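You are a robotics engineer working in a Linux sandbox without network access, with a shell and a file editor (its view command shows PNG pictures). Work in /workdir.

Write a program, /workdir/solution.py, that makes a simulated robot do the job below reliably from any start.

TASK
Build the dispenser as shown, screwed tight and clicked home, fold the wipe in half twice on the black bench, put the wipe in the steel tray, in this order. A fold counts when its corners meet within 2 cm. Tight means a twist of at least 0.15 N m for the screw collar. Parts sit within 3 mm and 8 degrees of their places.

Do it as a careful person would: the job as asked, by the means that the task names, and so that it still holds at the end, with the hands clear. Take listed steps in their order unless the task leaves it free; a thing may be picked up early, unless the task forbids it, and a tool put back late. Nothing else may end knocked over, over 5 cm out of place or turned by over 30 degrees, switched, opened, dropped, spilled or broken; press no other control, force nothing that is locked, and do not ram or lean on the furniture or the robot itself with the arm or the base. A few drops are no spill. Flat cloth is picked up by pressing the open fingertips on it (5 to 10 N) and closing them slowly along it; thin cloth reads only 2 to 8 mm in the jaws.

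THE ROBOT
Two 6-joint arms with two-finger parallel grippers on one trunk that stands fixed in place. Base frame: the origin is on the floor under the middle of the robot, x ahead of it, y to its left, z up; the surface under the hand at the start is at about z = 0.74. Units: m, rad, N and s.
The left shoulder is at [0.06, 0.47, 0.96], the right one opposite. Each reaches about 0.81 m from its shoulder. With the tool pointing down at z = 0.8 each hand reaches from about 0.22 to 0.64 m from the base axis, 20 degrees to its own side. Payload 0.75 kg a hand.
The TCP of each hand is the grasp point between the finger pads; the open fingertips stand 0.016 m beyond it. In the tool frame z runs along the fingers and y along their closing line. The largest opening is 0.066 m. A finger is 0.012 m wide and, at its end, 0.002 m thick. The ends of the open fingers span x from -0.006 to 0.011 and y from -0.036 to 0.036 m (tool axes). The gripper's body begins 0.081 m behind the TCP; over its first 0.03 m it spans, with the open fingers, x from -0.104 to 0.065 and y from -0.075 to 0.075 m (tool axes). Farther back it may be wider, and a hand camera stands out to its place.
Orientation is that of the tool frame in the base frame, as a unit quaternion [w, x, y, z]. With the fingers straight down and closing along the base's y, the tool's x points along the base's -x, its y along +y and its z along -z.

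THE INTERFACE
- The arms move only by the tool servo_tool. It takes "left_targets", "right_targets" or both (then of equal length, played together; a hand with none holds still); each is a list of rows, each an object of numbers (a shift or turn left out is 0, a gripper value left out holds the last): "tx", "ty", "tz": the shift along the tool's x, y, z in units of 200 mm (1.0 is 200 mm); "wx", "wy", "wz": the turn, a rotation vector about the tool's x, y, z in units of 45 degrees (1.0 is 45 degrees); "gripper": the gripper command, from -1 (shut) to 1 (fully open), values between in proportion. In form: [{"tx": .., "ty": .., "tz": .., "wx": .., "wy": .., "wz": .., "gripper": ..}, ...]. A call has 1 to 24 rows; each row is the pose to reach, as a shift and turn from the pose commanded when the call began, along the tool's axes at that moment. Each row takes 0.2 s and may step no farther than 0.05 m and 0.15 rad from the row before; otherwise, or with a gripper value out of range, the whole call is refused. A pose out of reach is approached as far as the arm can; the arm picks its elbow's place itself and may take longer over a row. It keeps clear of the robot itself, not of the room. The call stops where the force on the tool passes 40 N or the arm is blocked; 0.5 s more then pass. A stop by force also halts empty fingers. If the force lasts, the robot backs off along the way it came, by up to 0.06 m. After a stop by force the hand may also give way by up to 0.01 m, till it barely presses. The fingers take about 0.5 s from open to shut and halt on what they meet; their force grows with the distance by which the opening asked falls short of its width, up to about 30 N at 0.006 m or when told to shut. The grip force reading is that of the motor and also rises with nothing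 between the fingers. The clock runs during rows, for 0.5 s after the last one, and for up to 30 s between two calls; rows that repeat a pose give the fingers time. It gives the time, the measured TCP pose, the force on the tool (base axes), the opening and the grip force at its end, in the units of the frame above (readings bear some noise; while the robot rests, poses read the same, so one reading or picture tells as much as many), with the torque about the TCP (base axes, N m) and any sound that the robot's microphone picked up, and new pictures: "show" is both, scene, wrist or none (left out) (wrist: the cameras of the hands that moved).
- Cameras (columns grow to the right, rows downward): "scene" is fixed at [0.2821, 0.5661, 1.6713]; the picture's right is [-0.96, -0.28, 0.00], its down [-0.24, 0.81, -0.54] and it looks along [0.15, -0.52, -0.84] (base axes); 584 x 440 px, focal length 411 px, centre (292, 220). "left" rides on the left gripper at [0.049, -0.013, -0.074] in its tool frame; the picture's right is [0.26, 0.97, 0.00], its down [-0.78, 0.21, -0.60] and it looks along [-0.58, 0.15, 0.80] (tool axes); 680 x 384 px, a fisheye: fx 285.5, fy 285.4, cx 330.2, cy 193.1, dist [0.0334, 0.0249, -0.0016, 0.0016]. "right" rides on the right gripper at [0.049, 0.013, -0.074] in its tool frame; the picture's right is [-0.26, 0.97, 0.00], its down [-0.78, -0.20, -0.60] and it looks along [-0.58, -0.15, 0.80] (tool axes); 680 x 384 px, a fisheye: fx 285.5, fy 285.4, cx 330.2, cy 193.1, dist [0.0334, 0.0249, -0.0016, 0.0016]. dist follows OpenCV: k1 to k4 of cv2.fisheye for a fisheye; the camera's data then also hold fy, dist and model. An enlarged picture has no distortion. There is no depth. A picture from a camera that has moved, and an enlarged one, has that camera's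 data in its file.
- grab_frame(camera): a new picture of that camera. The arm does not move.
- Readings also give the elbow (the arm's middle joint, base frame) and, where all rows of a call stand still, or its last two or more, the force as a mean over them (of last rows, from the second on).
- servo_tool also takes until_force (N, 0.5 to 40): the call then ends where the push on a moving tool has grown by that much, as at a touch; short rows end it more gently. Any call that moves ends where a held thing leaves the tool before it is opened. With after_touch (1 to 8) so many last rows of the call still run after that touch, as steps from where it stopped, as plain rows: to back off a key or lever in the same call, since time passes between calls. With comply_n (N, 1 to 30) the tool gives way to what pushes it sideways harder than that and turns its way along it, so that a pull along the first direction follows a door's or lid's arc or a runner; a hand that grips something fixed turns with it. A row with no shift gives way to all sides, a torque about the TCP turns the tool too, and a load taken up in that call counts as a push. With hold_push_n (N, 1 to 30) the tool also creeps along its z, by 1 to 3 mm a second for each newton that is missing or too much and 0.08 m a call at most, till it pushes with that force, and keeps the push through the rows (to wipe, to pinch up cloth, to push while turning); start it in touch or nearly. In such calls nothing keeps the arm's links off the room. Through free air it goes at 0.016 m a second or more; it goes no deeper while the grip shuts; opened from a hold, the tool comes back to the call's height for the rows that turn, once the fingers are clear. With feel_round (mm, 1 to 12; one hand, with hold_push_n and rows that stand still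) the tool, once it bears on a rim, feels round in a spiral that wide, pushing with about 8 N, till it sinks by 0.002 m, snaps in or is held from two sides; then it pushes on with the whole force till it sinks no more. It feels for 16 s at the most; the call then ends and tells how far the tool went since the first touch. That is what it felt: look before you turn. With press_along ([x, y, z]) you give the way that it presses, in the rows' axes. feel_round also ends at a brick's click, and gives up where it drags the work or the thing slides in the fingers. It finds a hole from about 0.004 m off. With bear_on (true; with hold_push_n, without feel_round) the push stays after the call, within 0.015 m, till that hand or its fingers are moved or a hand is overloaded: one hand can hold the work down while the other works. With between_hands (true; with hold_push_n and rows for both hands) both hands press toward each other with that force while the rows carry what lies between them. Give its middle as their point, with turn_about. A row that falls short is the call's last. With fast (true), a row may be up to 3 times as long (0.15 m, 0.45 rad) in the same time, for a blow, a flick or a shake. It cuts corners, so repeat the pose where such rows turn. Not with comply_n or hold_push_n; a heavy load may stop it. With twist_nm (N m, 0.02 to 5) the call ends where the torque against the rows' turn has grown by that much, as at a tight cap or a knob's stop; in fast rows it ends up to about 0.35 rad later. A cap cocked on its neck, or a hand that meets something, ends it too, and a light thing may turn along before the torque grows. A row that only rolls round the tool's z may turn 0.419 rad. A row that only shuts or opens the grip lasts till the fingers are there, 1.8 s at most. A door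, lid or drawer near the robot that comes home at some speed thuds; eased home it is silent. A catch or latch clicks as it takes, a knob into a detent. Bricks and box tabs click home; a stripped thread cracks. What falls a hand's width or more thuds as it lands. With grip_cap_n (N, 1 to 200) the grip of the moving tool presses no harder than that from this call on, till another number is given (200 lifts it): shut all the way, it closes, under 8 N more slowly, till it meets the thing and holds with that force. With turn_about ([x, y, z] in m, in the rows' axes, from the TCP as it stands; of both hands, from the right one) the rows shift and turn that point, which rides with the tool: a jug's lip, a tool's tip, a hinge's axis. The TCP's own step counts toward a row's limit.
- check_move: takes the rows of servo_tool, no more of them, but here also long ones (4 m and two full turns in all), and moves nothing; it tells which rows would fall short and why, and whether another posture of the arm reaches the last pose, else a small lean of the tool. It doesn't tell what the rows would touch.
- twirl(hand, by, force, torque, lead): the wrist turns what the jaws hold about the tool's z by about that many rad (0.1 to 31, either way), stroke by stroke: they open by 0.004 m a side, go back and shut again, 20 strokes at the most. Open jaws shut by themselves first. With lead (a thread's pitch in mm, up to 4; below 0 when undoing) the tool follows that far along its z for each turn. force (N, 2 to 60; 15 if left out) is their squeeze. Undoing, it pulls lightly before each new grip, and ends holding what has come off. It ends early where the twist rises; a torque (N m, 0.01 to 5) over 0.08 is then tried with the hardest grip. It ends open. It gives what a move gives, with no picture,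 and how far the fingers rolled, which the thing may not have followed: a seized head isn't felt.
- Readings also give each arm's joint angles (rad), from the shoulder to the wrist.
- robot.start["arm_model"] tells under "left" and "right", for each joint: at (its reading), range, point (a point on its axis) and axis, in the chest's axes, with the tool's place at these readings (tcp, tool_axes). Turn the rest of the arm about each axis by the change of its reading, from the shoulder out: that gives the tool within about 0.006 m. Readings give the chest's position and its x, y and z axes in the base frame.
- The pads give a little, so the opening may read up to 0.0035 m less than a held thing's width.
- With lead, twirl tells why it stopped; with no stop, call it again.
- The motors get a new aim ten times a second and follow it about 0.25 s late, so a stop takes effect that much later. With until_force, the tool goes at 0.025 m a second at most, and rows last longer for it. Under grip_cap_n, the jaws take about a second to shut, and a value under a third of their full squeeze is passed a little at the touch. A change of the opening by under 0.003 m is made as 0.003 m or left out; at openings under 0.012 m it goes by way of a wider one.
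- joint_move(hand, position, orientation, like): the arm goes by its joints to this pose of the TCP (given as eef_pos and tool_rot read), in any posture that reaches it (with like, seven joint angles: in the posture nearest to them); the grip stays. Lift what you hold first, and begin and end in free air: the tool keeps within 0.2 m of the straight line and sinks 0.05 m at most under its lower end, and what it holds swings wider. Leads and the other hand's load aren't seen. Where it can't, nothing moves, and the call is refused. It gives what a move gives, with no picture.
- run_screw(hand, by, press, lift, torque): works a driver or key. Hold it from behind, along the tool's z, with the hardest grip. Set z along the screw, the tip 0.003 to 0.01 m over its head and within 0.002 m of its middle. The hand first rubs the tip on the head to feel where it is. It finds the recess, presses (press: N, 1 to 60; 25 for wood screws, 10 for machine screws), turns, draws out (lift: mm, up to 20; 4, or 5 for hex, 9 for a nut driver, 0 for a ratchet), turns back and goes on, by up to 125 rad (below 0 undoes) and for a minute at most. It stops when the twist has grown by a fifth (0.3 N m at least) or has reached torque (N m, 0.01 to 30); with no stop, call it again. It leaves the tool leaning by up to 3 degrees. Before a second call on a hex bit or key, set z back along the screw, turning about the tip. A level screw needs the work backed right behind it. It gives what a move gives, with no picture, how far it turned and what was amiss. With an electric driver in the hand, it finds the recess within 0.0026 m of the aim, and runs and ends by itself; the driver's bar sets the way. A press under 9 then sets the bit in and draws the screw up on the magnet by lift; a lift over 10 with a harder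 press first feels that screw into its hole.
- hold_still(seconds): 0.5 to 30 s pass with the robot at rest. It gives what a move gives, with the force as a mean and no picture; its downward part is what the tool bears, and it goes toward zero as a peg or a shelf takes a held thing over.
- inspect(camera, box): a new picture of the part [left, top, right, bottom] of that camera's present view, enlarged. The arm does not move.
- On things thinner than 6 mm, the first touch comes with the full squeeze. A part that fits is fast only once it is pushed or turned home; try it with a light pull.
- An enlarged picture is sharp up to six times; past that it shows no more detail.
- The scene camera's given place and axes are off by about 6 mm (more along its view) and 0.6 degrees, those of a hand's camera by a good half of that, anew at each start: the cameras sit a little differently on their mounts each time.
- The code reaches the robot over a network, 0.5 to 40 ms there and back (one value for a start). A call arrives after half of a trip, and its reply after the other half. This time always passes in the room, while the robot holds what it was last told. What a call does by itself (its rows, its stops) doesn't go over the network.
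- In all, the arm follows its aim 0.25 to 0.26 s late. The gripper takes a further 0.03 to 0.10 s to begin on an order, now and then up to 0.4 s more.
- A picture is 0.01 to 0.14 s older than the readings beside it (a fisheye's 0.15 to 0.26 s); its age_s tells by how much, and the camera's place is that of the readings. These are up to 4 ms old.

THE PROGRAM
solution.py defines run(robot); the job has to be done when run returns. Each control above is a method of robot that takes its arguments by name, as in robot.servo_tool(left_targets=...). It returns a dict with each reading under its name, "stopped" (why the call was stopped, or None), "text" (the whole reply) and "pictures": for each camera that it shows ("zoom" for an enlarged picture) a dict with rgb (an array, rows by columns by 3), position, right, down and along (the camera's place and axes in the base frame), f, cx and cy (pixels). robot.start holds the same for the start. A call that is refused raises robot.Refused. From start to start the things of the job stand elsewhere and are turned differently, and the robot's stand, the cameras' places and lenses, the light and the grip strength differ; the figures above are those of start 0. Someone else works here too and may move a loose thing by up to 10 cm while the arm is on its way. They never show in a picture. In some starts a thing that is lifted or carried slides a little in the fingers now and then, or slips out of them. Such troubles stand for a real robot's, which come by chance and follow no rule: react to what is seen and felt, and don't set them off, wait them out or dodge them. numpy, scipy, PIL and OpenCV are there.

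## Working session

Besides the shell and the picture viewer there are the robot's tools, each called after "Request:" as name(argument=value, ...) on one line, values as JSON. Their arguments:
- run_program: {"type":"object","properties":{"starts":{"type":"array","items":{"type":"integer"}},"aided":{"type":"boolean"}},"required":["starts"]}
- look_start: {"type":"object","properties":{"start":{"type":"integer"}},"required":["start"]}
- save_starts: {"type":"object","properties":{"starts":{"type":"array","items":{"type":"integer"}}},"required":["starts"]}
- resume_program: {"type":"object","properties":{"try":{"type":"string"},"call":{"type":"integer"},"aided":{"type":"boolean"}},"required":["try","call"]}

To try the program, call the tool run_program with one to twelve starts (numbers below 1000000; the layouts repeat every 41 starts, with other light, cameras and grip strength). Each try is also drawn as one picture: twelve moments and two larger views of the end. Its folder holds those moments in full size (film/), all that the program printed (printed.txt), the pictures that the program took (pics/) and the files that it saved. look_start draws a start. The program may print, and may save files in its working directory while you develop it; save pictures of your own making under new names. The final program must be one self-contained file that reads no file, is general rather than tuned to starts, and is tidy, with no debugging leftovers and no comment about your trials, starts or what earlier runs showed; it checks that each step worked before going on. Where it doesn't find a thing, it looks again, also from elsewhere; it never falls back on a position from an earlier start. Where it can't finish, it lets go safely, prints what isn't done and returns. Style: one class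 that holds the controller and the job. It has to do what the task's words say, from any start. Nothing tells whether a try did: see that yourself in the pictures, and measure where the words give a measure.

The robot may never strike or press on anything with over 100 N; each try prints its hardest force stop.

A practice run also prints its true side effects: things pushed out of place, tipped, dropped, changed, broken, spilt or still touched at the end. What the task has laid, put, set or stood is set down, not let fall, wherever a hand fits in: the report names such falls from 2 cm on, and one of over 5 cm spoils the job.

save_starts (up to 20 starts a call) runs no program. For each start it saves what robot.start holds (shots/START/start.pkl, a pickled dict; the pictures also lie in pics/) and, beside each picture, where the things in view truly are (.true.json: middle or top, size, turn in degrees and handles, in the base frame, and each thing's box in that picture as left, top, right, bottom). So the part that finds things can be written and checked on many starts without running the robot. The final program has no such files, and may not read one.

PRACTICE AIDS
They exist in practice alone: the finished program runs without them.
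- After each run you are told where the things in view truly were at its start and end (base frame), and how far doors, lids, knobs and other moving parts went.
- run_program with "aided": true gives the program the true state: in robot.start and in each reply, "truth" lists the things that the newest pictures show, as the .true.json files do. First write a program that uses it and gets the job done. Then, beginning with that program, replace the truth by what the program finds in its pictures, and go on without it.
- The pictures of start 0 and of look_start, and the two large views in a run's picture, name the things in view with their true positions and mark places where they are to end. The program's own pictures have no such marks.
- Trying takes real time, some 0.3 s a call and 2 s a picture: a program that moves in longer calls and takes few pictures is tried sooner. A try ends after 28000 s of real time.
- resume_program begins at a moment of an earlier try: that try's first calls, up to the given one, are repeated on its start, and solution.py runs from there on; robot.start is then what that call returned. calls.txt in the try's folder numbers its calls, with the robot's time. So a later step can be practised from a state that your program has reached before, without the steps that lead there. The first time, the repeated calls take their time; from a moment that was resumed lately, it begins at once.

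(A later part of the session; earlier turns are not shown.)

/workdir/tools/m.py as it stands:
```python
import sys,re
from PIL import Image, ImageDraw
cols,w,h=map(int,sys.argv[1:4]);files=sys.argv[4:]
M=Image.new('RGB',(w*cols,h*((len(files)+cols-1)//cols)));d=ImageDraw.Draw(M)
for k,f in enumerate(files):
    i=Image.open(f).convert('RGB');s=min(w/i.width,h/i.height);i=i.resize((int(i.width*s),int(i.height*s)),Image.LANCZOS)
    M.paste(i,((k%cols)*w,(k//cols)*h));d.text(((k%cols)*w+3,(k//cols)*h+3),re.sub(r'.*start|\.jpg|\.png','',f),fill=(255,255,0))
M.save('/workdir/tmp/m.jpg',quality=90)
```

```bash
cd /workdir && cat src/06_parts.py src/10_class.py && cat dev/spy.py dev/cloth17.py dev/cloth_util.py
```

```text
def square(z, half):
    return ring(z, 0, (half, half), count=4)


def labels(half_width, distance, heights):
    """Outlines of the bands of a label on each of four walls."""
    return [np.array([[distance, -half_width, low], [distance, half_width, low], [distance, half_width, high],
                      [distance, -half_width, high]]) / 1000 @ turn(Z * wall * np.pi / 2).T
            for wall in range(4) for low, high in zip(heights, heights[1:])]


FORMS = {
    'bottle': shape([np.vstack([lathe((0, 1.9), (2, 3.85), (67.3, 3.85), (69.3, 2.35), half=(22.2, 22.2)),
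                                ring(72, 15.1)]), lathe((72, 15.1), (85, 15.2), (85.9, 14.7))],
                    [ring(85.9, 9)] + labels(20.1, 26.15, (27.6, 53.3, 59.8)), middle=43, hue=(34, 14), sides=4,
                    marks=[(square(62, 27), 1)], blur=4),
    'pump': shape([lathe((-72.4, 2.8), (-30.2, 2.8)), lathe((-30.2, 2.8), (-24.1, 7.6), (0, 7.6)),
                   lathe((0, 14.5), (2.1, 14.5)), lathe((2.1, 6.2), (33.2, 6.2), (33.7, 5.7)),
                   lathe((33.7, 3.2), (40, 3.2), (40.5, 2.7))], middle=-16, sides=1,
                  rest=pose(Z * 0.0143, turn(Y * np.radians(80.9))),
                  marks=[(ring(7, 0, (21, 2.8), (-50, 0), 4), 1), (ring(13, 0, (13, 7.6), (-14, 0), 4), 1),
                         (ring(13, 0, (2, 14), (1, 0), 4), 1), (ring(18, 0, (16, 4), (20, 0), 4), 1)]),
    'stem': shape([lathe((33.7, 3.2), (39.3, 3.2), (40.5, 2))], [ring(40.5, 2), ring(39.3, 3.2), ring(33.7, 5.45)],
                  middle=36),
    'collar': shape([lathe((0, 20.9), (10.8, 20.9), (13.1, 20.6), (13.8, 20.3))], [ring(13.7, 20.4), ring(13.8, 7.35)],
                    middle=7, hue=(0, 16), marks=[(ring(10, 21), 1)], blur=3),
    'sleeve': shape([lathe((0, 10.5), (0.6, 11.15), (24.5, 11.15), (25.1, 10.55))],
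                    [ring(25.1, 10.55), ring(25.1, 7.4), ring(24.5, 6.8)], [ring(0.6, 6.8)], mouth=(0.0245, 0.0065),
                    middle=12.5, hue=(152, 25), marks=[(ring(16, 12), 1)], blur=3),
    'dish': shape([lathe((0, 7), (8.5, 22.8), (20, 23.55))],
                  [ring(20, 23.55), ring(20, 22.2)], [ring(13.5, 17)], mouth=(0.02, 0.0217), middle=14,
                  marks=[(ring(20, 23.5), 1)]),
    'cover': shape([lathe((0, 27.2), (12.2, 27.2), (13.95, 26.45), (14.7, 24.7))], middle=7.5, hue=(214, 20),
                   marks=[(ring(10, 27.5), 1)], blur=3),
    'nest': shape([block((-32, 32), (-46.2, 46.2), (0, 1.6)), block((-32.1, 32.1), (-32.1, 32.1), (1.6, 21.5))],
                  [square(21.5, 32.1), square(21.5, 28)], middle=15, sides=2,
                  marks=[(square(21.5, 32), 1), (ring(1.6, 0, (32, 46), count=4), 1)]),
    'stand': shape([lathe((0, 28), (4.8, 28)), lathe((4.8, 14), (78.9, 14))],
                   [ring(4.8, 28), ring(78.9, 14), ring(78.9, 9.1)], middle=40,
                   marks=[(ring(4.8, 28), 1), (ring(78.9, 14), 1), (ring(78.9, 9.1), -1)]),
    'tray': shape([lathe((0, 6), (22, 10), half=(100, 100))], [ring(22, 10, (100, 100))], middle=11, sides=4,
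                  marks=[(ring(22, 10, (100, 100)), 1)], blur=4),
    'leaflet': shape([np.vstack([block((-96, 96), (-210, 210), (0,)), block((-2, 2), (-210, 210), (265,))])],
                     middle=100, sides=2, marks=[(ring(0, 0, (96, 210), count=4), 1)], blur=5),
    'wipe': shape([block((-152, 152), (-152, 152), (0, 1))], hue=(195, 30), sides=4, marks=[(square(1, 152), 1)],
                  blur=12),
    'corner': shape([], [np.array([[0, 0, 1], [22, 0, 1], [0, 0, 1], [0, 22, 1]]) / 1000], middle=1, sides=1,
                    marks=[(np.array([[0, 0, 1], [30, 0, 1], [0, 30, 1]]) / 1000, 1.6)], blur=1.5),
}

# The hand in its tool frame; the finger is the one on the side of +y, with the jaws shut.
FINGER = [np.vstack([block((-1, 9), (0, 2), (16,)), block((-27, 20), (6, 25), (-50,))]),
          block((-28, 28), (6, 27), (-78, -47))]
PALM = [block((-22, 22), (-78, 78), (-108, -75)), block((15, 66), (-26, 26), (-97, -68)),
        block((-117, -20), (-27, 27), (-142, -94)), block((-42, 42), (-42, 42), (-250, -85))]
PAD = np.array([0.0035, 0, 0.012])       # middle of the gripping ends of the fingers
HUB = np.array([0, 0, 0.012])            # the point between them that stays put when the wrist rolls
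TIP = np.array([0.004, 0, FINGERTIP])    # middle of the fingertips
FINGER_FACES, PALM_FACES = [faces(body) for body in FINGER], [faces(body) for body in PALM]
FINGER_SKIN, PALM_SKIN = [np.vstack([surface_points(body, 0.014) for body in bodies]) for bodies in (FINGER, PALM)]
ROBOT_STAND = surface_points(block((120, 185), (-620, 620), (740, 835)), 0.02)

# Where a part may be gripped: height on its axis and width there. It is fitted with the first of these grips.
GRIPS = {'bottle': [(0.078, 0.029)], 'pump': [(0.019, 0.012), (-0.014, 0.0145), (-0.040, 0.005)],
         'collar': [(0.007, 0.040)], 'sleeve': [(0.014, 0.021)], 'dish': [(0.014, 0.046)], 'cover': [(0.007, 0.053)]}

# The dispenser from the bottom up. A part is aimed at onto, to within play, and ends seat above that one's origin. So
# far above the seat it clears the work (clear) and may catch on an edge (rim). A push fit is pressed at its floor.
STEPS = {
    'bottle': Record(onto='nest', play=0.003, seat=0.004, clear=0.0175, rim=0.0175, floor=None),
    'pump': Record(onto='bottle', play=0.006, seat=0.086, clear=0.0725, rim=0.0725, floor=None),
    'collar': Record(onto='stem', play=0.0018, seat=-0.003, clear=0.0435, rim=0.025, floor=None),
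    'sleeve': Record(onto='stem', play=0.0016, seat=0.005, clear=0.0355, rim=0.0287, floor=None),
    'dish': Record(onto='stem', play=0.0015, seat=0.0337, clear=0.0068, rim=0.0068, floor=0.0135),
    'cover': Record(onto='dish', play=0.002, seat=0.0137, clear=0.0063, rim=0.0063, floor=0.0147),
}
AWKWARD = 5.0                   # a part whose grasp costs more than this is first moved to a better spot
LEAD = 0.003 / (2 * np.pi)      # how far the collar sinks for each radian
COLLAR_HOME = -0.009            # its height over the pump's origin when it is right down
NEST_SETBACK = 0.207            # how far behind the bench's front edge the nest is bolted down
SIDE = 0.303                    # of the open wipe
HALVED = np.array([[0, 1, 0], [0, -1, 0], [1, -1, 0], [1, 1, 0]]) * [0.145, SIDE / 2, 0]
LEANS = np.array([(x, y, 0) for x in np.arange(-8, 9) * 0.15 for y in np.arange(-8, 9) * 0.15 if np.hypot(x, y) < 1.25])
TILTS = Rotation.from_rotvec(np.cross(LEANS, Z)).as_matrix()
TWISTS = np.arange(-3, 4) * 0.25
CELL = 0.005                    # of the map of the room over the bench
MAP_ORIGIN, MAP_SIZE = np.array([0.05, -0.65, BENCH]), np.array([180, 260, 70])
# Points on the hand, the room that each needs, and how far it moves along y as the jaws open.
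HAND_PROBES = np.array([(*point, 0.018, 0) for body in PALM for point in surface_points(body, 0.026)]
                       + [(*point * [1, side, 1], 0.004, side / 2) for body in FINGER for point in surface_points(body, 0.02)
                          for side in (1, -1)])

# How a hand handles a corner of the wipe. Each leg of its way has stops, a speed and how far round its target it then
# looks. A stop is given from that target: the fingertips' place (along the wipe's side, across toward the other hand, up),
# how far the corner should have swivelled and turned over since it was pinched, and how much that matters.
FIRST_FOLD = Record(
    gap=0.13, opening=0.052, bite=0.012, slide=0.011, lean=0, slack=0.018, drift=0.014, steer=1, exit=(0, 0, 0.045),
    legs=[([(-0.038, 0.016, 0.325, 0.8, 0, 1)], 0.02, 0), ([(0.152, 0.016, 0.125, 0.8, 0, 1)], 0.044, 0),
          ([(0.12, 0.016, 0.1, 0.6, 0, 1), (0.078, 0.016, 0.066, 0.4, 0, 1)], 0.02, 0.045),
          ([(0.042, 0.016, 0.042, 0.1, 0, 1), (0.016, 0.015, 0.024, 0, 0, 2), (0.009, 0.015, 0.012, 0, 0, 2)], 0.012, 0)])
SECOND_FOLD = Record(
    gap=0.053, opening=OPENING, bite=0.014, slide=0.012, lean=0.5, slack=0.024, drift=0.006, steer=0.8, exit=(-0.02, -0.02, 0.04),
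    legs=[([(0.215, 0.021, 0.115, 0, 1, 2)], 0.02, 0),
          ([(0.19, 0.021, 0.095, 0, 1, 2), (0.14, 0.02, 0.09, 0, 1.4, 2)], 0.02, 0.06),
          ([(0.08, 0.019, 0.064, 0, 2.2, 2), (0.044, 0.018, 0.04, 0, 3, 2), (0.017, 0.018, 0.015, 0, 3, 2)], 0.012, 0)])
TRAY_LAYING = Record(
    gap=np.inf, opening=OPENING, bite=0.012, slide=0.01, lean=0, slack=0.024, drift=0, exit=(0, 0, 0.05),
    legs=[([(0.19, 0.19, 0.045, 0, 0, 1)], 0.014, 0),
          ([(0.11, 0.11, 0.045, 0, 0, 1), (0.05, 0.05, 0.03, 0, 0, 1), (0.015, 0.015, 0.014, 0, 0, 2)], 0.014, 0)])
HAULS = 0.17, 0.12              # how far the halved wipe may be drawn back before its end is turned over


# What may be wrong with an arm's readings, as standard deviations: joint zeros, place of the shoulder,
# place and turn of the camera on the hand.
ARM_ERRORS = np.array([0.012, 0.008, 0.008, 0.05, 0.04, 0.055] + [0.007] * 3 + [0.004] * 3 + [0.006] * 3)
STIFFNESS = np.array([43, 265, 227, 10, 37, 10.4])     # of the joints, N m per rad


class Unfinished(Exception):
    """A step of the job can't be done."""


class Mishap(Exception):
    """Something has gone wrong that another attempt may put right."""


class DispenserJob:
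    """The controller and the job."""

    def __init__(self, robot):
        self.robot = robot
        self.left, self.right = self.arms = [self.describe_arm(name) for name in ('left', 'right')]
        self.places = {}        # where each thing that isn't in a hand stands
        self.sightings = []     # what the cameras have seen of these places
        self.missing = {}       # where things that have gone astray were last
        self.built = []         # the parts that are in their places
        self.ground = None      # outline of the part of the bench where they stood
        self.sounds = ''        # what the microphone has picked up during the present step

    @staticmethod
    def given_pose(picture):
        axes = np.array([picture['right'], picture['down'], picture['along']]).T
        return pose(picture['position'], Rotation.from_matrix(axes).as_matrix())

class Spy:
    def __init__(s,robot,job):s.r=robot;s.j=job;s.start=robot.start;s.Refused=robot.Refused
    def __getattr__(s,name):
        def f(**a):
            r=getattr(s.r,name)(**a)
            for w in r.get('truth',None) or []:
                if w['name']=='wipe' and r.get('pictures'):s.j.own=np.array(w['own_corners']);s.j.wc=np.array(w['centre']);s.j.hull=np.array(w['corners'])
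            return r
        return f
def rel(j,C,P):return (apply(inverse(C),np.array(P))*1000).round().astype(int).tolist()
def seen(j,route,miss):
    c=j.own+j.gauge;d=(c-route.target[:3,3]);low=d[(d[:,2]<0.02)&(norm(d)<0.1)]
    t=(low.mean(0)*[1,1,0]) if len(low) else None
    R=route.target[:3,:3]
    j.note('SEEN',route.arm.name,'vision',None if miss is None else (miss@R)[:2],'truth',*[(x@R) for x in low])
    return miss if miss is not None and (t is None or norm(miss-t)<0.012) else t if t is not None else np.zeros(3)
Cloth.seen=seen
old_probe=Cloth.probe
def probe(j,name,tag,arms=()):
    old_probe(j,name,tag,arms)
    if name=='wipe' and tag not in('shut',):
        for r in j.routes:
            C=r.source if tag in('set','held') else r.target;tip=apply(j.tool(r.arm),TIP);c=j.own+j.gauge
            near=[p for p in c if norm(p-tip)<0.09 or norm(p-C[:3,3])<0.09]
            j.note('AT',j.phase,tag,r.arm.name[0],'tip',rel(j,C,tip),'corners',*[rel(j,C,p) for p in near],'w','%.1f'%(r.arm.width*1000))
Cloth.probe=probe
def gaps(j,tag):
    j.shot(tag,j.wc,0.17);c=j.own;j.note('GAPS',tag,[round(1000*norm((c[a]-c[b]))) for a in range(4) for b in range(a)])
LIST=[0,3,5,9,18,7,8,10,12,4,15,2]
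LIST=[0,3,5,9,18,7,8,10,16,4,15,2]
def fmt(P):return ' '.join('('+' '.join(str(int(round(v))) for v in p*1000)+')' for p in P)
def layers(j,tag):
    P=apply(inverse(j.C),(j.own+j.gauge)[j.ids]);j.note('STACK',j.phase,tag,fmt(np.vstack([P[0],P[1:]-P[0]])),'max',round(1000*norm(P[:,None]-P).max()),'ring',round(1000*norm(P-np.roll(P,1,0)).max()));return P
base_probe=Cloth.probe
def probe2(j,name,tag,arms=()):
    if tag=='leg' and j.phase!=2:return
    if tag=='held':
        return
    base_probe(j,name,tag,arms)
    if j.phase==2 and tag in('down','laid'):j.C=j.routes[0].target;layers(j,tag+j.routes[0].arm.name[0])
Cloth.probe=probe2
def peer(j,tag,C=None):
    C=j.C if C is None else C
    s=j.peering(C,j.arms);j.make_way(s.arm,C);j.travel(s.arm,j.tiptoe(s.point,s.yaw,s.lean),OPENING)
    v=j.look(s.arm,apply(C,[(-0.025,-0.025,0),(0.06,-0.02,0),(-0.02,0.06,0),(0.05,0.05,0.01)]))
    cv2.imwrite('t%02d_peer.jpg'%j.n,(v.rgb/v.arm.balance).round().clip(0,255).astype(np.uint8)[...,::-1],[1,98])
    pickle.dump(dict(view={**vars(v),'arm':v.arm.name,'rgb':None},balance=v.arm.balance,tool=j.tool(v.arm),C=C,own=(j.own+j.gauge)[j.ids],phase=j.phase,tag=tag),open('t%02d.pkl'%j.n,'wb'));j.n+=1
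    return layers(j,tag+' #%d c%.0f'%(j.n-1,s.cost))[:,:2]
def centre(j,C,ids):
    j.ids=ids;j.C=shifted(C,((j.own+j.gauge)[ids[0]]-C[:3,3])*[1,1,0])
def main(j,robot):
    L,R=j.arms;j.robot=Spy(robot,j);j.begin();k=LIST.index(j.layout);j.map_room();j.cam=0
    if k%2:SECOND_FOLD.bite,SECOND_FOLD.slide,SECOND_FOLD.gap=0.016,0.005,0.056
    j.phase=1;p=j.plan_first_fold(j.wipe);j.note('PLAN',p.cost,j.mm(p.result))
    a,b=[int(np.argmin(norm(j.own-r.source[:3,3]))) for r in p.routes];order=[(2*a-b)%4,a,b,(2*b-a)%4]
    j.bring(p.routes);j.release(p.routes);j.wipe=p.result
    for r,ids in zip(p.routes,(order[:2],order[:1:-1])):centre(j,r.target,ids);layers(j,'laid'+r.arm.name[0])
    j.phase=2;j.find_wipe();gaps(j,'fold1');j.note('OUTLINE',j.mm(j.wipe))
    p=j.plan_second_fold(j.wipe,1500);j.note('PLAN',p.cost)
    j.ids=order=order if min(norm(j.own[b]-r.source[:3,3]) for r in p.routes)<0.1 else order[::-1]
    j.bring(p.routes);j.release(p.routes);j.wipe=p.result
    C,M=[r.target for r in p.routes]
    j.shot('laid',j.wc,0.12)
    for T,tag in((C,'C'),(M,'M')):
        if j.plan_smoothing(T).cost<130:j.smooth(T);j.shot('smooth'+tag,j.wc,0.12);layers(j,'smooth'+tag)
    centre(j,j.C,order);peer(j,'C')
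def bias(j,r):
    return 3.*(r.style is SECOND_FOLD and r.arm is j.left and np.cos(r.yaw-j.bisector(r.source))*j.cam>0)
Cloth.bias=bias
class Cloth(Dev):
    def shot(self,tag,c=None,size=0.2):
        c=self.wc if c is None else c
        w=self.snap(tag,np.array(c),size).get('wipe')
        if w:self.wc=np.array(w['centre']);self.own=np.array(w['own_corners']);self.note('WIPE',tag,(self.own*1000-[0,0,740]).round().astype(int).tolist(),w['top_z'],w['lies_open'],{k:v for k,v in w.items() if k not in('name','centre','corners','top_z','own_corners','lies_open','box')},'#%d'%(self.n-1))
        return self.own
    def hand(self,arm,tag):
        self.calls+=1;u=self.project(self.imagine(arm,self.tool(arm)),apply(self.tool(arm),TIP))
        r=self.robot.inspect(camera=arm.name,box=[float(x) for x in(u[0]-150,max(0,u[1]-125),u[0]+150,min(384,u[1]+100))])
        cv2.imwrite('t%02d_%s.jpg'%(self.n,tag),r['pictures']['zoom']['rgb'][...,::-1]);self.n+=1
        for w in r.get('truth',[]):
            if w['name']=='wipe':self.wc=np.array(w['centre']);self.own=np.array(w['own_corners']);self.note('WIPE',tag,(self.own*1000-[0,0,740]).round().astype(int).tolist(),w['top_z'],w['lies_open'],'#%d'%(self.n-1))
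    def mm(self,p):return ((np.array(p)-self.gauge)*1000-[0,0,740]).round().astype(int).tolist()
    def begin(self):
        w=[t for t in self.robot.start['truth'] if t['name']=='wipe'][0];self.wc=np.array(w['centre']);own=self.own=np.array(w['own_corners'])
        c=CACHE.get(tuple(np.round(self.scene0['position'],3).tolist()))
        if c:
            self.layout=c['start']
            for arm,v in zip(self.arms,c['arms']):arm.errors,arm.sag,arm.play=map(np.array,v);arm.unsure=True
            for k,T in c['places'].items():self.set_place(k,np.array(T),FORMS[k.split()[0]])
            self.park(self.right);self.park(self.left)
        else:self.layout=-1;self.survey();self.save('survey')
        self.wipe=np.array([self.places[f'corner {i}'].pose[:3,3] for i in range(4)]);self.wipe[:,2]=BENCH
        self.gauge=(self.wipe.mean(0)-own.mean(0))*[1,1,0];self.note('GAUGE',self.gauge)
    def probe(self,name,tag,arms=()):
        if name!='wipe':return Dev.probe(self,name,tag)
        self.note('TIPS',tag,self.mm([apply(self.tool(a),TIP) for a in self.arms]),'WIDTH',*[round(a.width*1000,1) and '%.1f'%(a.width*1000) for a in self.arms])
        if tag in('set','shut'):return
        for a in arms:self.hand(a,tag)
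        if not arms:self.shot(tag,self.wc,0.17)
    def show_cloth(self,tag,views,centre,reach,cell,points,corner=None):
        counts=np.full(2,4*int(reach/cell/2));origin=centre[:2]-(counts-1)*cell/2
        m=np.zeros(counts,np.uint8);m[tuple(np.round((points[:,:2]-origin)/cell).astype(int).T)]=1
        ims=[]
        for v in views:
            im,w=self.chart(v,origin,cell,counts,BENCH+0.003);im=(im*np.where(w>0,1,0.4)[...,None]).clip(0,255).astype(np.uint8)[...,::-1].copy()
            cv2.drawContours(im,cv2.findContours(m,cv2.RETR_LIST,cv2.CHAIN_APPROX_NONE)[0],-1,(0,0,255),1);ims.append(im[::-1,::-1])
        cv2.imwrite('t%02d_%s.jpg'%(self.n,tag),np.hstack(ims))
        pickle.dump(dict(views=[{**vars(v),'arm':v.arm.name,'smooth':None,'rgb':cv2.imencode('.jpg',(v.rgb/v.arm.balance).round().clip(0,255).astype(np.uint8),[1,96])[1]} for v in views],centre=centre,reach=reach,cell=cell,corner=corner,own=self.own+self.gauge,phase=self.phase,tools=[self.tool(a) for a in self.arms],widths=[a.width for a in self.arms],balance=[v.arm.balance for v in views]),open('t%02d.pkl'%self.n,'wb'));self.n+=1
def run(robot):
    j=Cloth(robot)
    try:main(j,robot)
    except Exception:j.note(traceback.format_exc());print(traceback.format_exc()[-200:])
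```

```bash
cd /workdir && cat src/00_head.py src/20_arm.py && cat tmp/e3.sh tmp/dr.sh
```

```text
"""Build the alcohol dispenser, fold the wipe twice and lay it in the steel tray.

Poses are 4 x 4 matrices in the base frame; units are m, rad and N.
"""
from itertools import product
from types import SimpleNamespace as Record

import cv2
import numpy as np
from scipy import ndimage
from scipy.spatial import ConvexHull, cKDTree
from scipy.spatial.transform import Rotation

X, Y, Z = np.eye(3)
BENCH = 0.74                # height of the bench top
FINGERTIP = 0.016           # how far the fingertips stand beyond the TCP
OPENING = 0.066             # largest opening of the jaws
PARTS_AREA = (0.50, 0.27), (0.31, 0.37)     # middle and half sizes of where things are looked for
WIPE_AREA = (0.48, -0.08), (0.20, 0.28)
TRAY_AREA = (0.48, -0.38), (0.20, 0.24)
LEAFLET_AREA = (0.82, 0.15), (0.16, 0.30)
STATIONS = {    # where the hands look from: x, y, z, yaw, lean and the azimuth of the lean
    'left': [(0.36, 0.24, 0.98, 0.0, 0.2, 3.1), (0.42, 0.12, 0.97, 0.9, 0.3, -1.6), (0.52, 0.32, 0.96, 1.3, 0.35, -0.3),
             (0.55, 0.46, 0.97, 0.1, 0.2, 3.1), (0.34, 0.50, 0.97, -0.4, 0.35, 2.8), (0.33, 0.35, 0.96, -1.6, 0.25, 1.6),
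             (0.56, 0.33, 0.95, -2.1, 0.35, 0.3), (0.47, 0.13, 0.98, -0.6, 0.1, -0.6), (0.44, 0.38, 0.98, 0.0, 0.1, 3.1)],
    'right': [(0.42, -0.35, 0.98, -0.9, 0.2, 2.2), (0.42, -0.42, 0.98, 0.6, 0.25, -2.2),
              (0.52, -0.22, 0.97, 1.7, 0.3, -0.5), (0.36, -0.12, 1.0, 1.2, 0.25, -2.4),
              (0.40, -0.06, 1.0, 0.0, 0.15, 2.5), (0.50, -0.05, 0.96, -1.2, 0.35, 1.2)]}
ROW_KEYS = ('tx', 'ty', 'tz', 'wx', 'wy', 'wz')


def unit(v):
    v = np.asarray(v, float)
    return v / np.maximum(np.linalg.norm(v, axis=-1, keepdims=True), 1e-12)


def norm(v):
    return np.linalg.norm(v, axis=-1)


def wrap(angle, period=2 * np.pi):
    return (angle + period / 2) % period - period / 2


def heading(angle):
    return np.stack([np.cos(angle), np.sin(angle), 0.0 * angle], axis=-1)


def azimuth(v):
    return np.arctan2(v[..., 1], v[..., 0])


def turn(vector):
    """Rotation matrix of a rotation vector."""
    return cv2.Rodrigues(np.asarray(vector, float))[0]


def turn_vector(matrix):
    return Rotation.from_matrix(matrix).as_rotvec()


def angle_between(A, B):
    return np.arccos(np.clip((np.sum(A[:3, :3] * B[:3, :3]) - 1) / 2, -1, 1))


def pose(position=(0, 0, 0), rotation=np.eye(3)):
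    T = np.eye(4)
    T[:3, :3], T[:3, 3] = rotation, position
    return T


def inverse(T):
    return pose(-T[:3, :3].T @ T[:3, 3], T[:3, :3].T)


def apply(T, points):
    return np.asarray(points) @ T[:3, :3].T + T[:3, 3]


def shifted(T, shift):
    moved = T.copy()
    moved[..., :3, 3] += shift
    return moved


def turned(T, vector, centre=None):
    """The pose turned by a rotation vector (base axes) about a point, by default its own origin."""
    centre = T[:3, 3] if centre is None else centre
    R = turn(vector)
    return pose(centre + R @ (T[:3, 3] - centre), R @ T[:3, :3])


def offset(A, B, point=(0, 0, 0)):
    """How far a point that rides with a pose shifts, and how far the pose turns, from A to B."""
    return np.r_[apply(B, point) - apply(A, point), turn_vector(B[:3, :3] @ A[:3, :3].T)]


def swing(a, b):
    """Shortest rotation vector that takes direction a to direction b."""
    axis = np.cross(a, b)
    return unit(axis) * np.arctan2(norm(axis), np.dot(a, b))


def downward(yaw, lean=0.0, toward=0.0):
    """Tool axes with the fingers down, turned by yaw, the fingers then leant toward an azimuth."""
    return turn(np.cross(heading(toward), Z) * lean) @ turn(Z * yaw) @ np.diag([-1.0, 1.0, -1.0])
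    # ------------------------------------------------------------------ kinematics

    def describe_arm(self, name):
        """Geometry, friction estimate and calibration of one arm."""
        start = self.robot.start
        model = start['arm_model'][name]
        used = [0, 1, 3, 4, 5, 6]
        at = np.array(model['at'])[used]
        axes = np.array(model['axis'])[used]
        _, shoulder, elbow, _, wrist, _ = np.array(model['point'])[used]
        upper, fore, hand = elbow - shoulder, wrist - elbow, np.array(model['tcp']) - wrist
        arm = Record(
            name=name, shoulder=shoulder + start['chest position'], lengths=norm([upper, fore, hand]),
            crook=np.arctan2(upper[:2] @ unit((wrist - shoulder)[:2]), upper[2]) - at[1],
            signs=np.sign([axes[0, 2], 1, 1, axes[3] @ fore, 1, axes[5] @ hand]),
            limits=np.array(model['range'])[used],
            sag=np.array([0, -0.009, -0.004, 0, 0, 0]),                     # middle of each joint's dead band
            play=np.array([0.0065, 0.012, 0.009, 0.003, 0.0025, 0.0055]),   # half of its width
            unsure=False,                                                   # the robot has changed its own aim
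            errors=np.zeros(len(ARM_ERRORS)), held=None, rested=True,
            balance=self.white_balance(start['pictures'][name]['rgb']))
        self.note_readings(arm, start)
        arm.command = arm.q + arm.sag
        arm.mount = inverse(self.forward(arm, arm.q)) @ self.given_pose(start['pictures'][name])
        arm.lens = self.make_view(arm, start['pictures'][name])
        return arm

    @staticmethod
    def forward(arm, q):
        """Tool pose at these joint angles."""
        upper, fore, hand = arm.lengths
        a, b = q[1] + arm.crook, q[1] + q[2]
        waist = turn(Z * q[0])
        R = waist @ turn(Y * b) @ turn(Z * q[3]) @ turn(Y * q[4]) @ turn(Z * q[5])
        wrist = waist @ [upper * np.sin(a) + fore * np.sin(b), 0, upper * np.cos(a) + fore * np.cos(b)]
        return pose(arm.shoulder + wrist + hand * R[:, 2], R)

    @staticmethod
    def backward(arm, T):
        """Joint angles (elbow up, wrist bent down) for tool poses; the arm is stretched if they are too far."""
        upper, fore, hand = arm.lengths
        wrist = T[..., :3, 3] - hand * T[..., :3, 2] - arm.shoulder
        reach = np.minimum(norm(wrist), upper + fore - 1e-6)
        waist, zenith = azimuth(wrist), np.arctan2(norm(wrist[..., :2]), wrist[..., 2])
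        a = zenith - np.arccos((upper ** 2 + reach ** 2 - fore ** 2) / (2 * upper * reach))
        b = zenith + np.arccos((fore ** 2 + reach ** 2 - upper ** 2) / (2 * fore * reach))
        c, s = np.cos(waist), np.sin(waist)
        axes = [[c * np.cos(b), s * np.cos(b), -np.sin(b)], [-s, c, 0 * b], [c * np.sin(b), s * np.sin(b), np.cos(b)]]
        W = np.einsum('ij...,...jk->ik...', axes, T[..., :3, :3])
        return np.array([waist, a - arm.crook, b - a + arm.crook, np.arctan2(W[1, 2], W[0, 2]),
                         np.arccos(np.clip(W[2, 2], -1, 1)), np.arctan2(W[2, 1], -W[2, 0])]).T

    def tool(self, arm, q=None, errors=None):
        """Where the tool truly is at these (or the present) joint readings."""
        q = arm.q if q is None else q
        errors = arm.errors if errors is None else errors
        return shifted(self.forward(arm, q + errors[:6]), errors[6:9])

    def joints(self, arm, T):
        """The joint readings at which the tool truly has this pose."""
        return self.backward(arm, shifted(T, -arm.errors[6:9])) - arm.errors[:6]

    def strain(self, arm, T):
        """How awkward poses are for the arm: 0 is easy, 1 or more is not to be used."""
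        q = self.joints(arm, T)
        bend = q[..., 2] - arm.crook
        room = np.minimum(q - arm.limits[:, 0], arm.limits[:, 1] - q)[..., [0, 1, 3, 4, 5]].min(-1)
        return np.max([(0.85 - bend) / 0.4, (bend - 2.2) / 0.35, (0.7 - q[..., 4]) / 0.52, (0.4 - room) / 0.33], 0, initial=0)

    # ------------------------------------------------------------------ motion

    def note_readings(self, arm, reply):
        w, x, y, z = reply[arm.name + '_tool_rot']
        arm.q = self.backward(arm, pose(reply[arm.name + '_eef_pos'], Rotation.from_quat([x, y, z, w]).as_matrix()))
        arm.posture = list(reply[arm.name + '_joint angles'])
        arm.width = reply[arm.name + '_grip_width']
        arm.force = np.array(reply.get(arm.name + '_mean force', reply[arm.name + '_contact_force']))
        arm.torque = np.array(reply[arm.name + '_ft_torque'])

    def call(self, control, **arguments):
        """Use one of the robot's controls and note what it reads afterwards."""
        reply = getattr(self.robot, control)(**arguments)
        self.sounds += str(reply.get('heard') or '')
        for arm in self.arms:
            self.note_readings(arm, reply)
        return reply

    def drive(self, moves, free=True, relax=False, steady=False, **options):
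        """Play joint paths of equal length, given as (arm, joint rows, openings or None).

        Each joint is aimed past its target by its dead band; with steady, the way of the whole path counts for
        that. In free air what is left over teaches the band. With relax the aim ends in the middle of the band,
        where the joint doesn't creep.
        """
        plans, pushes = [], []
        for arm, path, openings in moves:
            way = np.vstack([arm.q, path])
            index, span = np.arange(1, len(way)), len(way) if steady else 2
            ahead = way[np.minimum(index + span, len(path))] - way[np.maximum(index - span - 1, 0)]
            push = np.clip(ahead / 0.0015, -1, 1) ** 3
            aims = way[1:] + arm.sag + arm.play * push
            plans.append((arm, np.vstack([aims, aims[-1], way[-1] + arm.sag]) if relax else aims, openings))
            pushes.append(push[-1])
        reply = self.play(plans, **options)
        for (arm, path, _), push in zip(moves, pushes):
            if free and not arm.unsure:
                miss = np.clip(path[-1] - arm.q, -0.015, 0.015) * (np.abs(push) > 0.9)
                arm.sag += miss * [0.4, 0.4, 0.4, 0.3, 0.2, 0.3]
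                arm.play = np.clip(arm.play + 0.08 * miss * push, 0.001, 0.02)
        return reply

    def play(self, plans, **options):
        """Send the motors these aims, given as (arm, joint rows, openings or None); steps that are too long are split."""
        arms, aims, done = [arm for arm, _, _ in plans], np.stack([aims for _, aims, _ in plans], axis=1), 0
        while done < len(aims):
            origins, rows = [inverse(self.forward(arm, arm.command)) for arm in arms], np.zeros((len(arms), 6))
            targets = {arm.name + '_targets': [] for arm in arms}
            for _ in range(24):
                commands, before = np.array([arm.command for arm in arms]), rows
                for share in 0.5 ** np.arange(12):
                    between = commands + share * (aims[done] - commands)
                    rows = np.array([offset(pose(), origin @ self.forward(arm, q)) for arm, origin, q in zip(arms, origins, between)])
                    if np.all(norm((rows - before).reshape(-1, 2, 3)) < (0.0495, 0.148)):
                        break
                for (arm, _, openings), arm.command, row in zip(plans, between, rows / np.repeat([0.2, np.pi / 4], 3)):
                    grip = {} if openings is None else {'gripper': self.grip_value(np.take(openings, done, mode='clip'))}
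                    targets[arm.name + '_targets'].append(dict(zip(ROW_KEYS, row.tolist()), **grip))
                done += share == 1
                if done == len(aims):
                    break
            reply = self.call('servo_tool', **targets, **options)
            for arm in arms:
                arm.rested = False
                if reply['stopped'] or 'out of reach' in reply['text']:
                    arm.command, arm.unsure = arm.q + arm.sag, True
            if reply['stopped']:
                break
        for arm in arms:
            self.check_grip(arm, reply)
        return reply

    @staticmethod
    def grip_value(opening):
        return float(np.clip(2 * opening / OPENING - 1, -1, 1))

    def anchor(self, arm):
        """In free air, give the motors an aim that is known again."""
        if arm.unsure:
            aim = arm.q + arm.sag
            T = self.forward(arm, aim)
            x, y, z, w = Rotation.from_matrix(T[:3, :3]).as_quat().tolist()
            self.call('joint_move', hand=arm.name, position=T[:3, 3].tolist(), orientation=[w, x, y, z], like=arm.posture)
            self.note('anchor', aim - arm.sag - arm.q)  # dev
            arm.command, arm.unsure, arm.rested = aim, False, False

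    def line(self, arm, goal, start=None, speed=0.034, rows=None):
        """Joint rows along the straight line to a pose, easing off at the end; speed is the longest step."""
        start = self.tool(arm) if start is None else start
        first, last = self.joints(arm, start), self.joints(arm, goal)

        def between(s):
            return pose(start[:3, 3] + s * (goal - start)[:3, 3], self.tool(arm, first + s * (last - first))[:3, :3])

        shares = np.linspace(0, 1, 13)
        poses = [between(s) for s in shares]
        effort = np.cumsum([0] + [max(norm((b - a)[:3, 3]) / speed, angle_between(a, b) / 0.105, 1e-6)
                                  for a, b in zip(poses, poses[1:])])
        steps = self.eased(rows or effort[-1]) * effort[-1]
        return np.array([self.joints(arm, between(s)) for s in np.interp(steps, effort, shares)])

    @staticmethod
    def eased(length):
        """Fractions of a way that is so many full steps long, with short first and last steps."""
        steps = np.r_[0.6, np.ones(max(0, int(np.ceil(length - 1.4)))), 0.6, 0.2]
        return np.cumsum(steps) / steps.sum()

    def move(self, arm, goal, opening=None, speed=0.034, **options):
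        return self.drive([(arm, self.line(arm, goal, speed=speed), opening)], **options)

    def nudge(self, arm, point, shift):
        """Shift a point of the tool a little by three joints alone; friction keeps the others just where they are."""
        here, joints = self.tool(arm), np.eye(6)[[1, 3, 4]]
        effect = np.array([offset(here, self.tool(arm, arm.q + 1e-3 * joint), point)[:3] for joint in joints]) * 1e3
        change = np.linalg.solve(effect @ effect.T + 4e-4 * np.eye(3), effect @ shift) @ joints
        shares = np.linspace(0, 1, int(norm(shift) / 0.003) + 2)[1:]
        return self.drive([(arm, arm.q + np.outer(shares, change), None)], free=False, relax=True, steady=True)

    @staticmethod
    def slant(arm, point):
        """The way that a point goes, for each unit of depth, when the shoulder alone lowers it."""
        lever = point - arm.shoulder
        return heading(azimuth(lever)) * lever[2] / norm(lever[:2]) - Z

    def settle(self, arm, goal, point, tolerance):
        """Bring a point of the tool, which is near its place, right there."""
        slant = self.slant(arm, apply(goal, point))
        for _ in range(7):
            miss = offset(self.tool(arm), goal, point)[:3]
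            aside = miss + slant * miss[2]
            self.note('settle', aside[:2], miss[2] * 1000)  # dev
            if norm(aside) < tolerance and abs(miss[2]) < 0.0018:
                break
            if norm(aside) < 0.0035:
                self.nudge(arm, point, miss if abs(miss[2]) > 0.0012 else aside)
            else:
                self.move(arm, goal, speed=0.015, relax=True)

    def jaws(self, arm, opening, **options):
        """Open or shut the jaws where the hand stands."""
        rows = [{'gripper': self.grip_value(opening)}] * 2
        return self.call('servo_tool', **{arm.name + '_targets': rows}, **options)

    def loading(self, arm, point, force=0.0, twist=0.0):
        """How far to aim each joint ahead for a point of the tool to bear straight down and to twist clockwise."""
        here = self.tool(arm)
        effect = np.array([offset(here, self.tool(arm, arm.q - nudge), point) for nudge in 1e-4 * np.eye(6)]) * 1e4
        return (force * effect[:, 2] + twist * effect[:, 5]) / STIFFNESS

    def press(self, arm, point, force, twist=0.0):
        """Load what the tool touches or holds."""
        shares = np.r_[np.linspace(0, 1, int(force / 3) + 2)[1:], 1]
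        path = arm.q + np.outer(shares, self.loading(arm, point, force, twist))
        return self.drive([(arm, path, None)], free=False, steady=True)

    def ease(self, arm):
        """Let the arm stand without pushing."""
        return self.drive([(arm, [arm.q], None)], free=False)
r=$1;shift;pat=$1;shift
for s in ${@:-0 3 5 9 18 7 8 10 16 4 15 2}; do echo "== $s"; grep -E "$pat" runs/${r}_start$s/log.txt | cut -d' ' -f3- | sed 's/, / /g' | cut -c1-150; done
export OMP_NUM_THREADS=1 OPENBLAS_NUM_THREADS=1
echo $@ | tr ' ' '\n' | xargs -P2 -I{} python tools/dry.py {} 2>&1 | tail -5
for s in $@; do echo "== $s"; grep -m1 PLAN tmp/dry/$s/log.txt | cut -d' ' -f3-;  awk '/OUTLINE/{n++} n==1' tmp/dry/$s/log.txt | grep -E "stance|Error|Mishap" | cut -d' ' -f3- | cut -c1-130; done
```

```bash
cd /workdir && bash tmp/e3.sh 035 "AT 1 (down|laid)|SEEN|PLAN" 2>&1 | cut -c1-130; ls runs/035_start5
```

```text
== 0
PLAN 22.2277 ((525 185 0) (311 -29 0) (413 -132 0) (628 83 0))
SEEN left vision [19.1 13.1] truth [22.6 12.9  1. ]
SEEN right vision [ 20.5 -12.7] truth [ 21.1 -12.6   1. ]
AT 1 down l tip (10 17 8) corners (4 8 11) (3 -1 1) w 1.4
AT 1 down r tip (9 16 11) corners (-1 10 10) (-6 2 1) w 1.4
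AT 1 laid l tip (8 13 50) corners (3 4 5) (2 0 1) w 17.6
AT 1 laid r tip (9 11 49) corners (-5 10 2) (-6 2 1) w 17.6
PLAN 20.6751
SEEN left vision [-20.    7.3] truth [-11.6  11.2   2. ] [-13.1  11.4   1. ]
SEEN right vision [-14.6  -1.1] truth
== 3
PLAN 22.2823 ((524 149 0) (310 -65 0) (412 -168 0) (627 47 0))
SEEN left vision [-2.1 12. ] truth [-0.7 12.3  1. ]
SEEN right vision [-11.3 -11. ] truth [-13.4 -11.9   1. ]
AT 1 down l tip (11 18 11) corners (0 9 15) (4 3 1) w 2.2
AT 1 down r tip (10 17 11) corners (1 11 22) (-12 0 1) w 2.2
AT 1 laid l tip (11 13 55) corners (1 7 9) (4 3 1) w 18.0
AT 1 laid r tip (9 13 50) corners (-4 7 9) (-12 -2 1) w 18.0
PLAN 152.0582
SEEN left vision [-25.6  -4.8] truth [-16.1  -5.5   8. ] [-19.8  -3.4   1. ]
SEEN right vision [-40.1   6.8] truth
== 5
PLAN 22.0394 ((546 189 0) (332 -25 0) (435 -128 0) (649 87 0))
SEEN left vision [-0.   6.7] truth [4.1 4.7 1. ]
SEEN right vision [-13.4  -2.1] truth [-17.8  -3.7   1. ]
AT 1 down l tip (9 17 6) corners (2 9 12) (6 1 1) w 2.0
AT 1 down r tip (12 14 8) corners (3 9 7) (-13 1 1) w 1.9
AT 1 laid l tip (9 16 50) corners (4 6 8) (6 1 1) w 18.0
AT 1 laid r tip (10 14 48) corners (1 11 3) (-12 1 1) w 17.9
PLAN 21.3438
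SEEN left vision [-18.1  15.2] truth [-13.2  17.8   7. ] [-17.7  20.4   1. ]
SEEN right vision [-19.8 -15.1] truth
== 9
PLAN 21.1872 ((526 187 0) (312 -27 0) (414 -129 0) (628 85 0))
SEEN left vision [ 2.7 -0.7] truth [ 7.5 -1.3  1. ]
SEEN right vision [-32.5   2.1] truth [-27.8   4.5   1. ]
AT 1 down l tip (7 20 4) corners (1 11 10) (5 2 1) w 1.9
AT 1 down r tip (12 16 8) corners (9 13 5) (-2 5 1) w 1.5
AT 1 laid l tip (7 15 49) corners (3 9 7) (5 2 1) w 17.9
AT 1 laid r tip (11 12 47) corners (9 12 3) (-2 5 1) w 18.2
PLAN 23.0351
SEEN left vision [-13.7   1.4] truth [-7.4  3.   4. ] [-15.6   6.3   1. ]
SEEN right vision [-19.   8.] truth
== 18
PLAN 20.2710 ((571 135 0) (308 -16 0) (381 -142 0) (643 10 0))
SEEN left vision [ 2.8 11.2] truth [ 6.1 10.   1. ]
SEEN right vision [-12.2 -10.7] truth [-12.   -8.3   1. ]
AT 1 down l tip (11 18 7) corners (5 10 1) (-1 -2 1) w 1.7
AT 1 down r tip (10 15 11) corners (0 7 11) (-10 5 1) w 1.7
AT 1 laid l tip (11 15 52) corners (7 5 2) (-2 -3 1) w 17.8
AT 1 laid r tip (12 13 49) corners (4 10 11) (-10 5 1) w 17.8
PLAN 17.5833
SEEN left vision [ -0.5 -11.3] truth [-2.  -1.5  2. ] [-5.5 -8.3  1. ]
SEEN right vision [ 6.6 15.2] truth
== 7
PLAN 22.4658 ((515 128 0) (301 -86 0) (403 -189 0) (617 26 0))
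SEEN left vision [13.4  7.1] truth [16.3  6.4  1. ]
SEEN right vision [-0.7 -6.6] truth [-2. -6.  1.]
AT 1 down l tip (10 18 6) corners (1 6 6) (1 -1 1) w 1.9
AT 1 down r tip (10 15 11) corners (1 9 7) (-5 3 1) w 1.9
AT 1 laid l tip (11 13 50) corners (-1 5 4) (-3 2 1) w 17.9
AT 1 laid r tip (9 13 53) corners (4 6 2) (-5 3 1) w 17.9
PLAN 21.4763
SEEN left vision [-14.1  -2.9] truth [-10.8   2.1   2. ] [-13.6   0.8   1. ]
SEEN right vision [-19.4   7.8] truth
== 8
PLAN 24.8903 ((573 138 0) (310 -13 0) (383 -139 0) (645 13 0))
SEEN left vision [31.1  5.5] truth [32.6  4.5  1. ]
SEEN right vision [14.4 -4.5] truth [12.3 -2.7  1. ]
AT 1 down l tip (19 20 9) corners (10 8 1) (-5 0 1) w 1.5
AT 1 down r tip (9 17 12) corners (2 10 7) (-11 2 1) w 2.2
AT 1 laid l tip (13 10 48) corners (11 -1 3) (-4 0 1) w 17.7
AT 1 laid r tip (9 13 54) corners (-1 18 2) (-11 2 1) w 18.0
PLAN 16.6438
SEEN left vision [-12.6 -26.1] truth [-13.   -9.3   4. ] [ -9.2 -24.8   1. ]
SEEN right vision [-11.1  25.3] truth
== 10
PLAN 20.3134 ((568 134 0) (305 -18 0) (378 -143 0) (640 8 0))
SEEN left vision [ 3.4 10.5] truth [ 6.6 10.3  1. ]
SEEN right vision [-0.  -9.9] truth [-2.6 -9.1  1. ]
AT 1 down l tip (15 19 9) corners (5 8 10) (1 -1 1) w 1.9
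AT 1 down r tip (9 16 10) corners (-2 9 13) (-6 2 1) w 2.2
AT 1 laid l tip (12 14 50) corners (6 6 5) (1 -1 1) w 18.0
AT 1 laid r tip (8 14 53) corners (0 9 6) (-6 2 1) w 18.2
PLAN 16.7217
SEEN left vision [ -4.8 -11.4] truth [-2.8 -5.5  5. ] [-5.2 -9.6  1. ]
SEEN right vision [-17.   12.3] truth
== 16
PLAN 21.8047 ((527 193 0) (312 -22 0) (415 -124 0) (629 90 0))
SEEN left vision [-19.8   3.5] truth [-19.1   4.3   1. ]
SEEN right vision [-28.3  -3.5] truth [-29.   -3.9   1. ]
AT 1 down l tip (8 18 7) corners (-1 11 17) (1 1 1) w 1.7
AT 1 down r tip (10 16 12) corners (-1 7 16) (-2 0 1) w 1.7
AT 1 laid l tip (6 13 51) corners (-1 12 17) (-1 1 1) w 17.7
AT 1 laid r tip (10 13 48) corners (0 9 2) (-2 0 1) w 17.7
PLAN 151.1808
SEEN left vision [-21.7  -6.4] truth [ 2.  -7.8 18. ] [-7.2 -6.7  1. ]
SEEN right vision [-21.9  13. ] truth
== 4
PLAN 19.4519 ((569 181 0) (307 29 0) (379 -96 0) (642 55 0))
SEEN left vision [-1.2 12.7] truth [-1.1 13.3  1. ]
SEEN right vision [ -4.9 -11.5] truth [ -4.9 -12.9   1. ]
AT 1 down l tip (13 19 10) corners (3 8 3) (-2 2 1) w 1.8
AT 1 down r tip (11 17 12) corners (2 5 16) (-6 -1 1) w 1.5
AT 1 laid l tip (11 9 57) corners (9 4 2) (-2 2 1) w 17.7
AT 1 laid r tip (10 11 53) corners (3 6 2) (-6 -1 1) w 17.5
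PLAN 19.2963
SEEN left vision [-11.  -17.1] truth [-10.5 -11.3   1. ] [ -8.9 -16.9   1. ]
SEEN right vision [-26.5  19.5] truth
== 15
PLAN 22.4062 ((530 142 0) (316 -72 0) (418 -175 0) (632 39 0))
SEEN left vision [ 4.2 17.4] truth [ 7.8 16.1  1. ]
SEEN right vision [ -2.1 -15.6] truth [ -4.2 -13.6   1. ]
AT 1 down l tip (10 16 9) corners (7 12 13) (3 0 1) w 1.9
AT 1 down r tip (9 17 11) corners (-1 9 18) (-8 2 1) w 2.2
AT 1 laid l tip (9 15 50) corners (8 9 7) (3 0 1) w 17.7
AT 1 laid r tip (11 15 51) corners (6 6 3) (-8 2 1) w 18.0
PLAN 21.5663
SEEN left vision [-10.2  10.2] truth [-15.5  22.4   6. ] [-21.7  17.9   1. ]
SEEN right vision [-15.8  -9.1] truth
== 2
PLAN 23.0930 ((610 199 0) (347 48 0) (420 -78 0) (682 74 0))
SEEN left vision [30.4 17.3] truth [53.  20.9  1. ]
SEEN right vision [ 21.3 -10.3] truth [20.7 -9.8  1. ]
AT 1 down l tip (13 19 6) corners (3 12 3) (-25 -2 1) w 1.8
AT 1 down r tip (11 17 7) corners (6 11 1) (-1 3 0) w 2.1
AT 1 laid l tip (12 14 50) corners (1 7 2) (-31 3 1) w 17.8
AT 1 laid r tip (10 14 49) corners (0 12 2) (-1 3 1) w 18.1
PLAN 20.2480
SEEN left vision [-12.4 -26.8] truth [-4.1  5.4  1. ] [ -2.6 -26.4   1. ]
SEEN right vision [ 3.5 28.3] truth
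calls.txt
film
film.png
log.txt
pics
printed.txt
solution.py
t00.pkl
t00_corner.jpg
t01.pkl
t01_corner.jpg
t02.pkl
t02_corner.jpg
t03.pkl
t03_corner.jpg
t04_down.jpg
t05_laid.jpg
t06.pkl
t06_wipe.jpg
t07_fold1.jpg
t08.pkl
t08_corner.jpg
t09.pkl
t09_corner.jpg
t10_leg.jpg
t11_leg.jpg
t12.pkl
t12_corner.jpg
t13.pkl
t13_corner.jpg
t14_leg.jpg
t15_down.jpg
t16_laid.jpg
t17_laid.jpg
t18_smoothC.jpg
t19_smoothM.jpg
t20.pkl
t20_peer.jpg
```

```bash
cd /workdir && python tools/m.py 4 400 300 $(for s in 0 3 5 9 18 7 8 10 16 4 15 2; do ls runs/035_start$s/t*_fold1.jpg; done) && cp tmp/m.jpg tmp/a.jpg && python tools/m.py 4 400 300 $(for s in 0 3 5 9 18 7 8 10 16 4 15 2; do ls runs/035_start$s/t*_smoothM.jpg; done)
```

```text
(no output)
```

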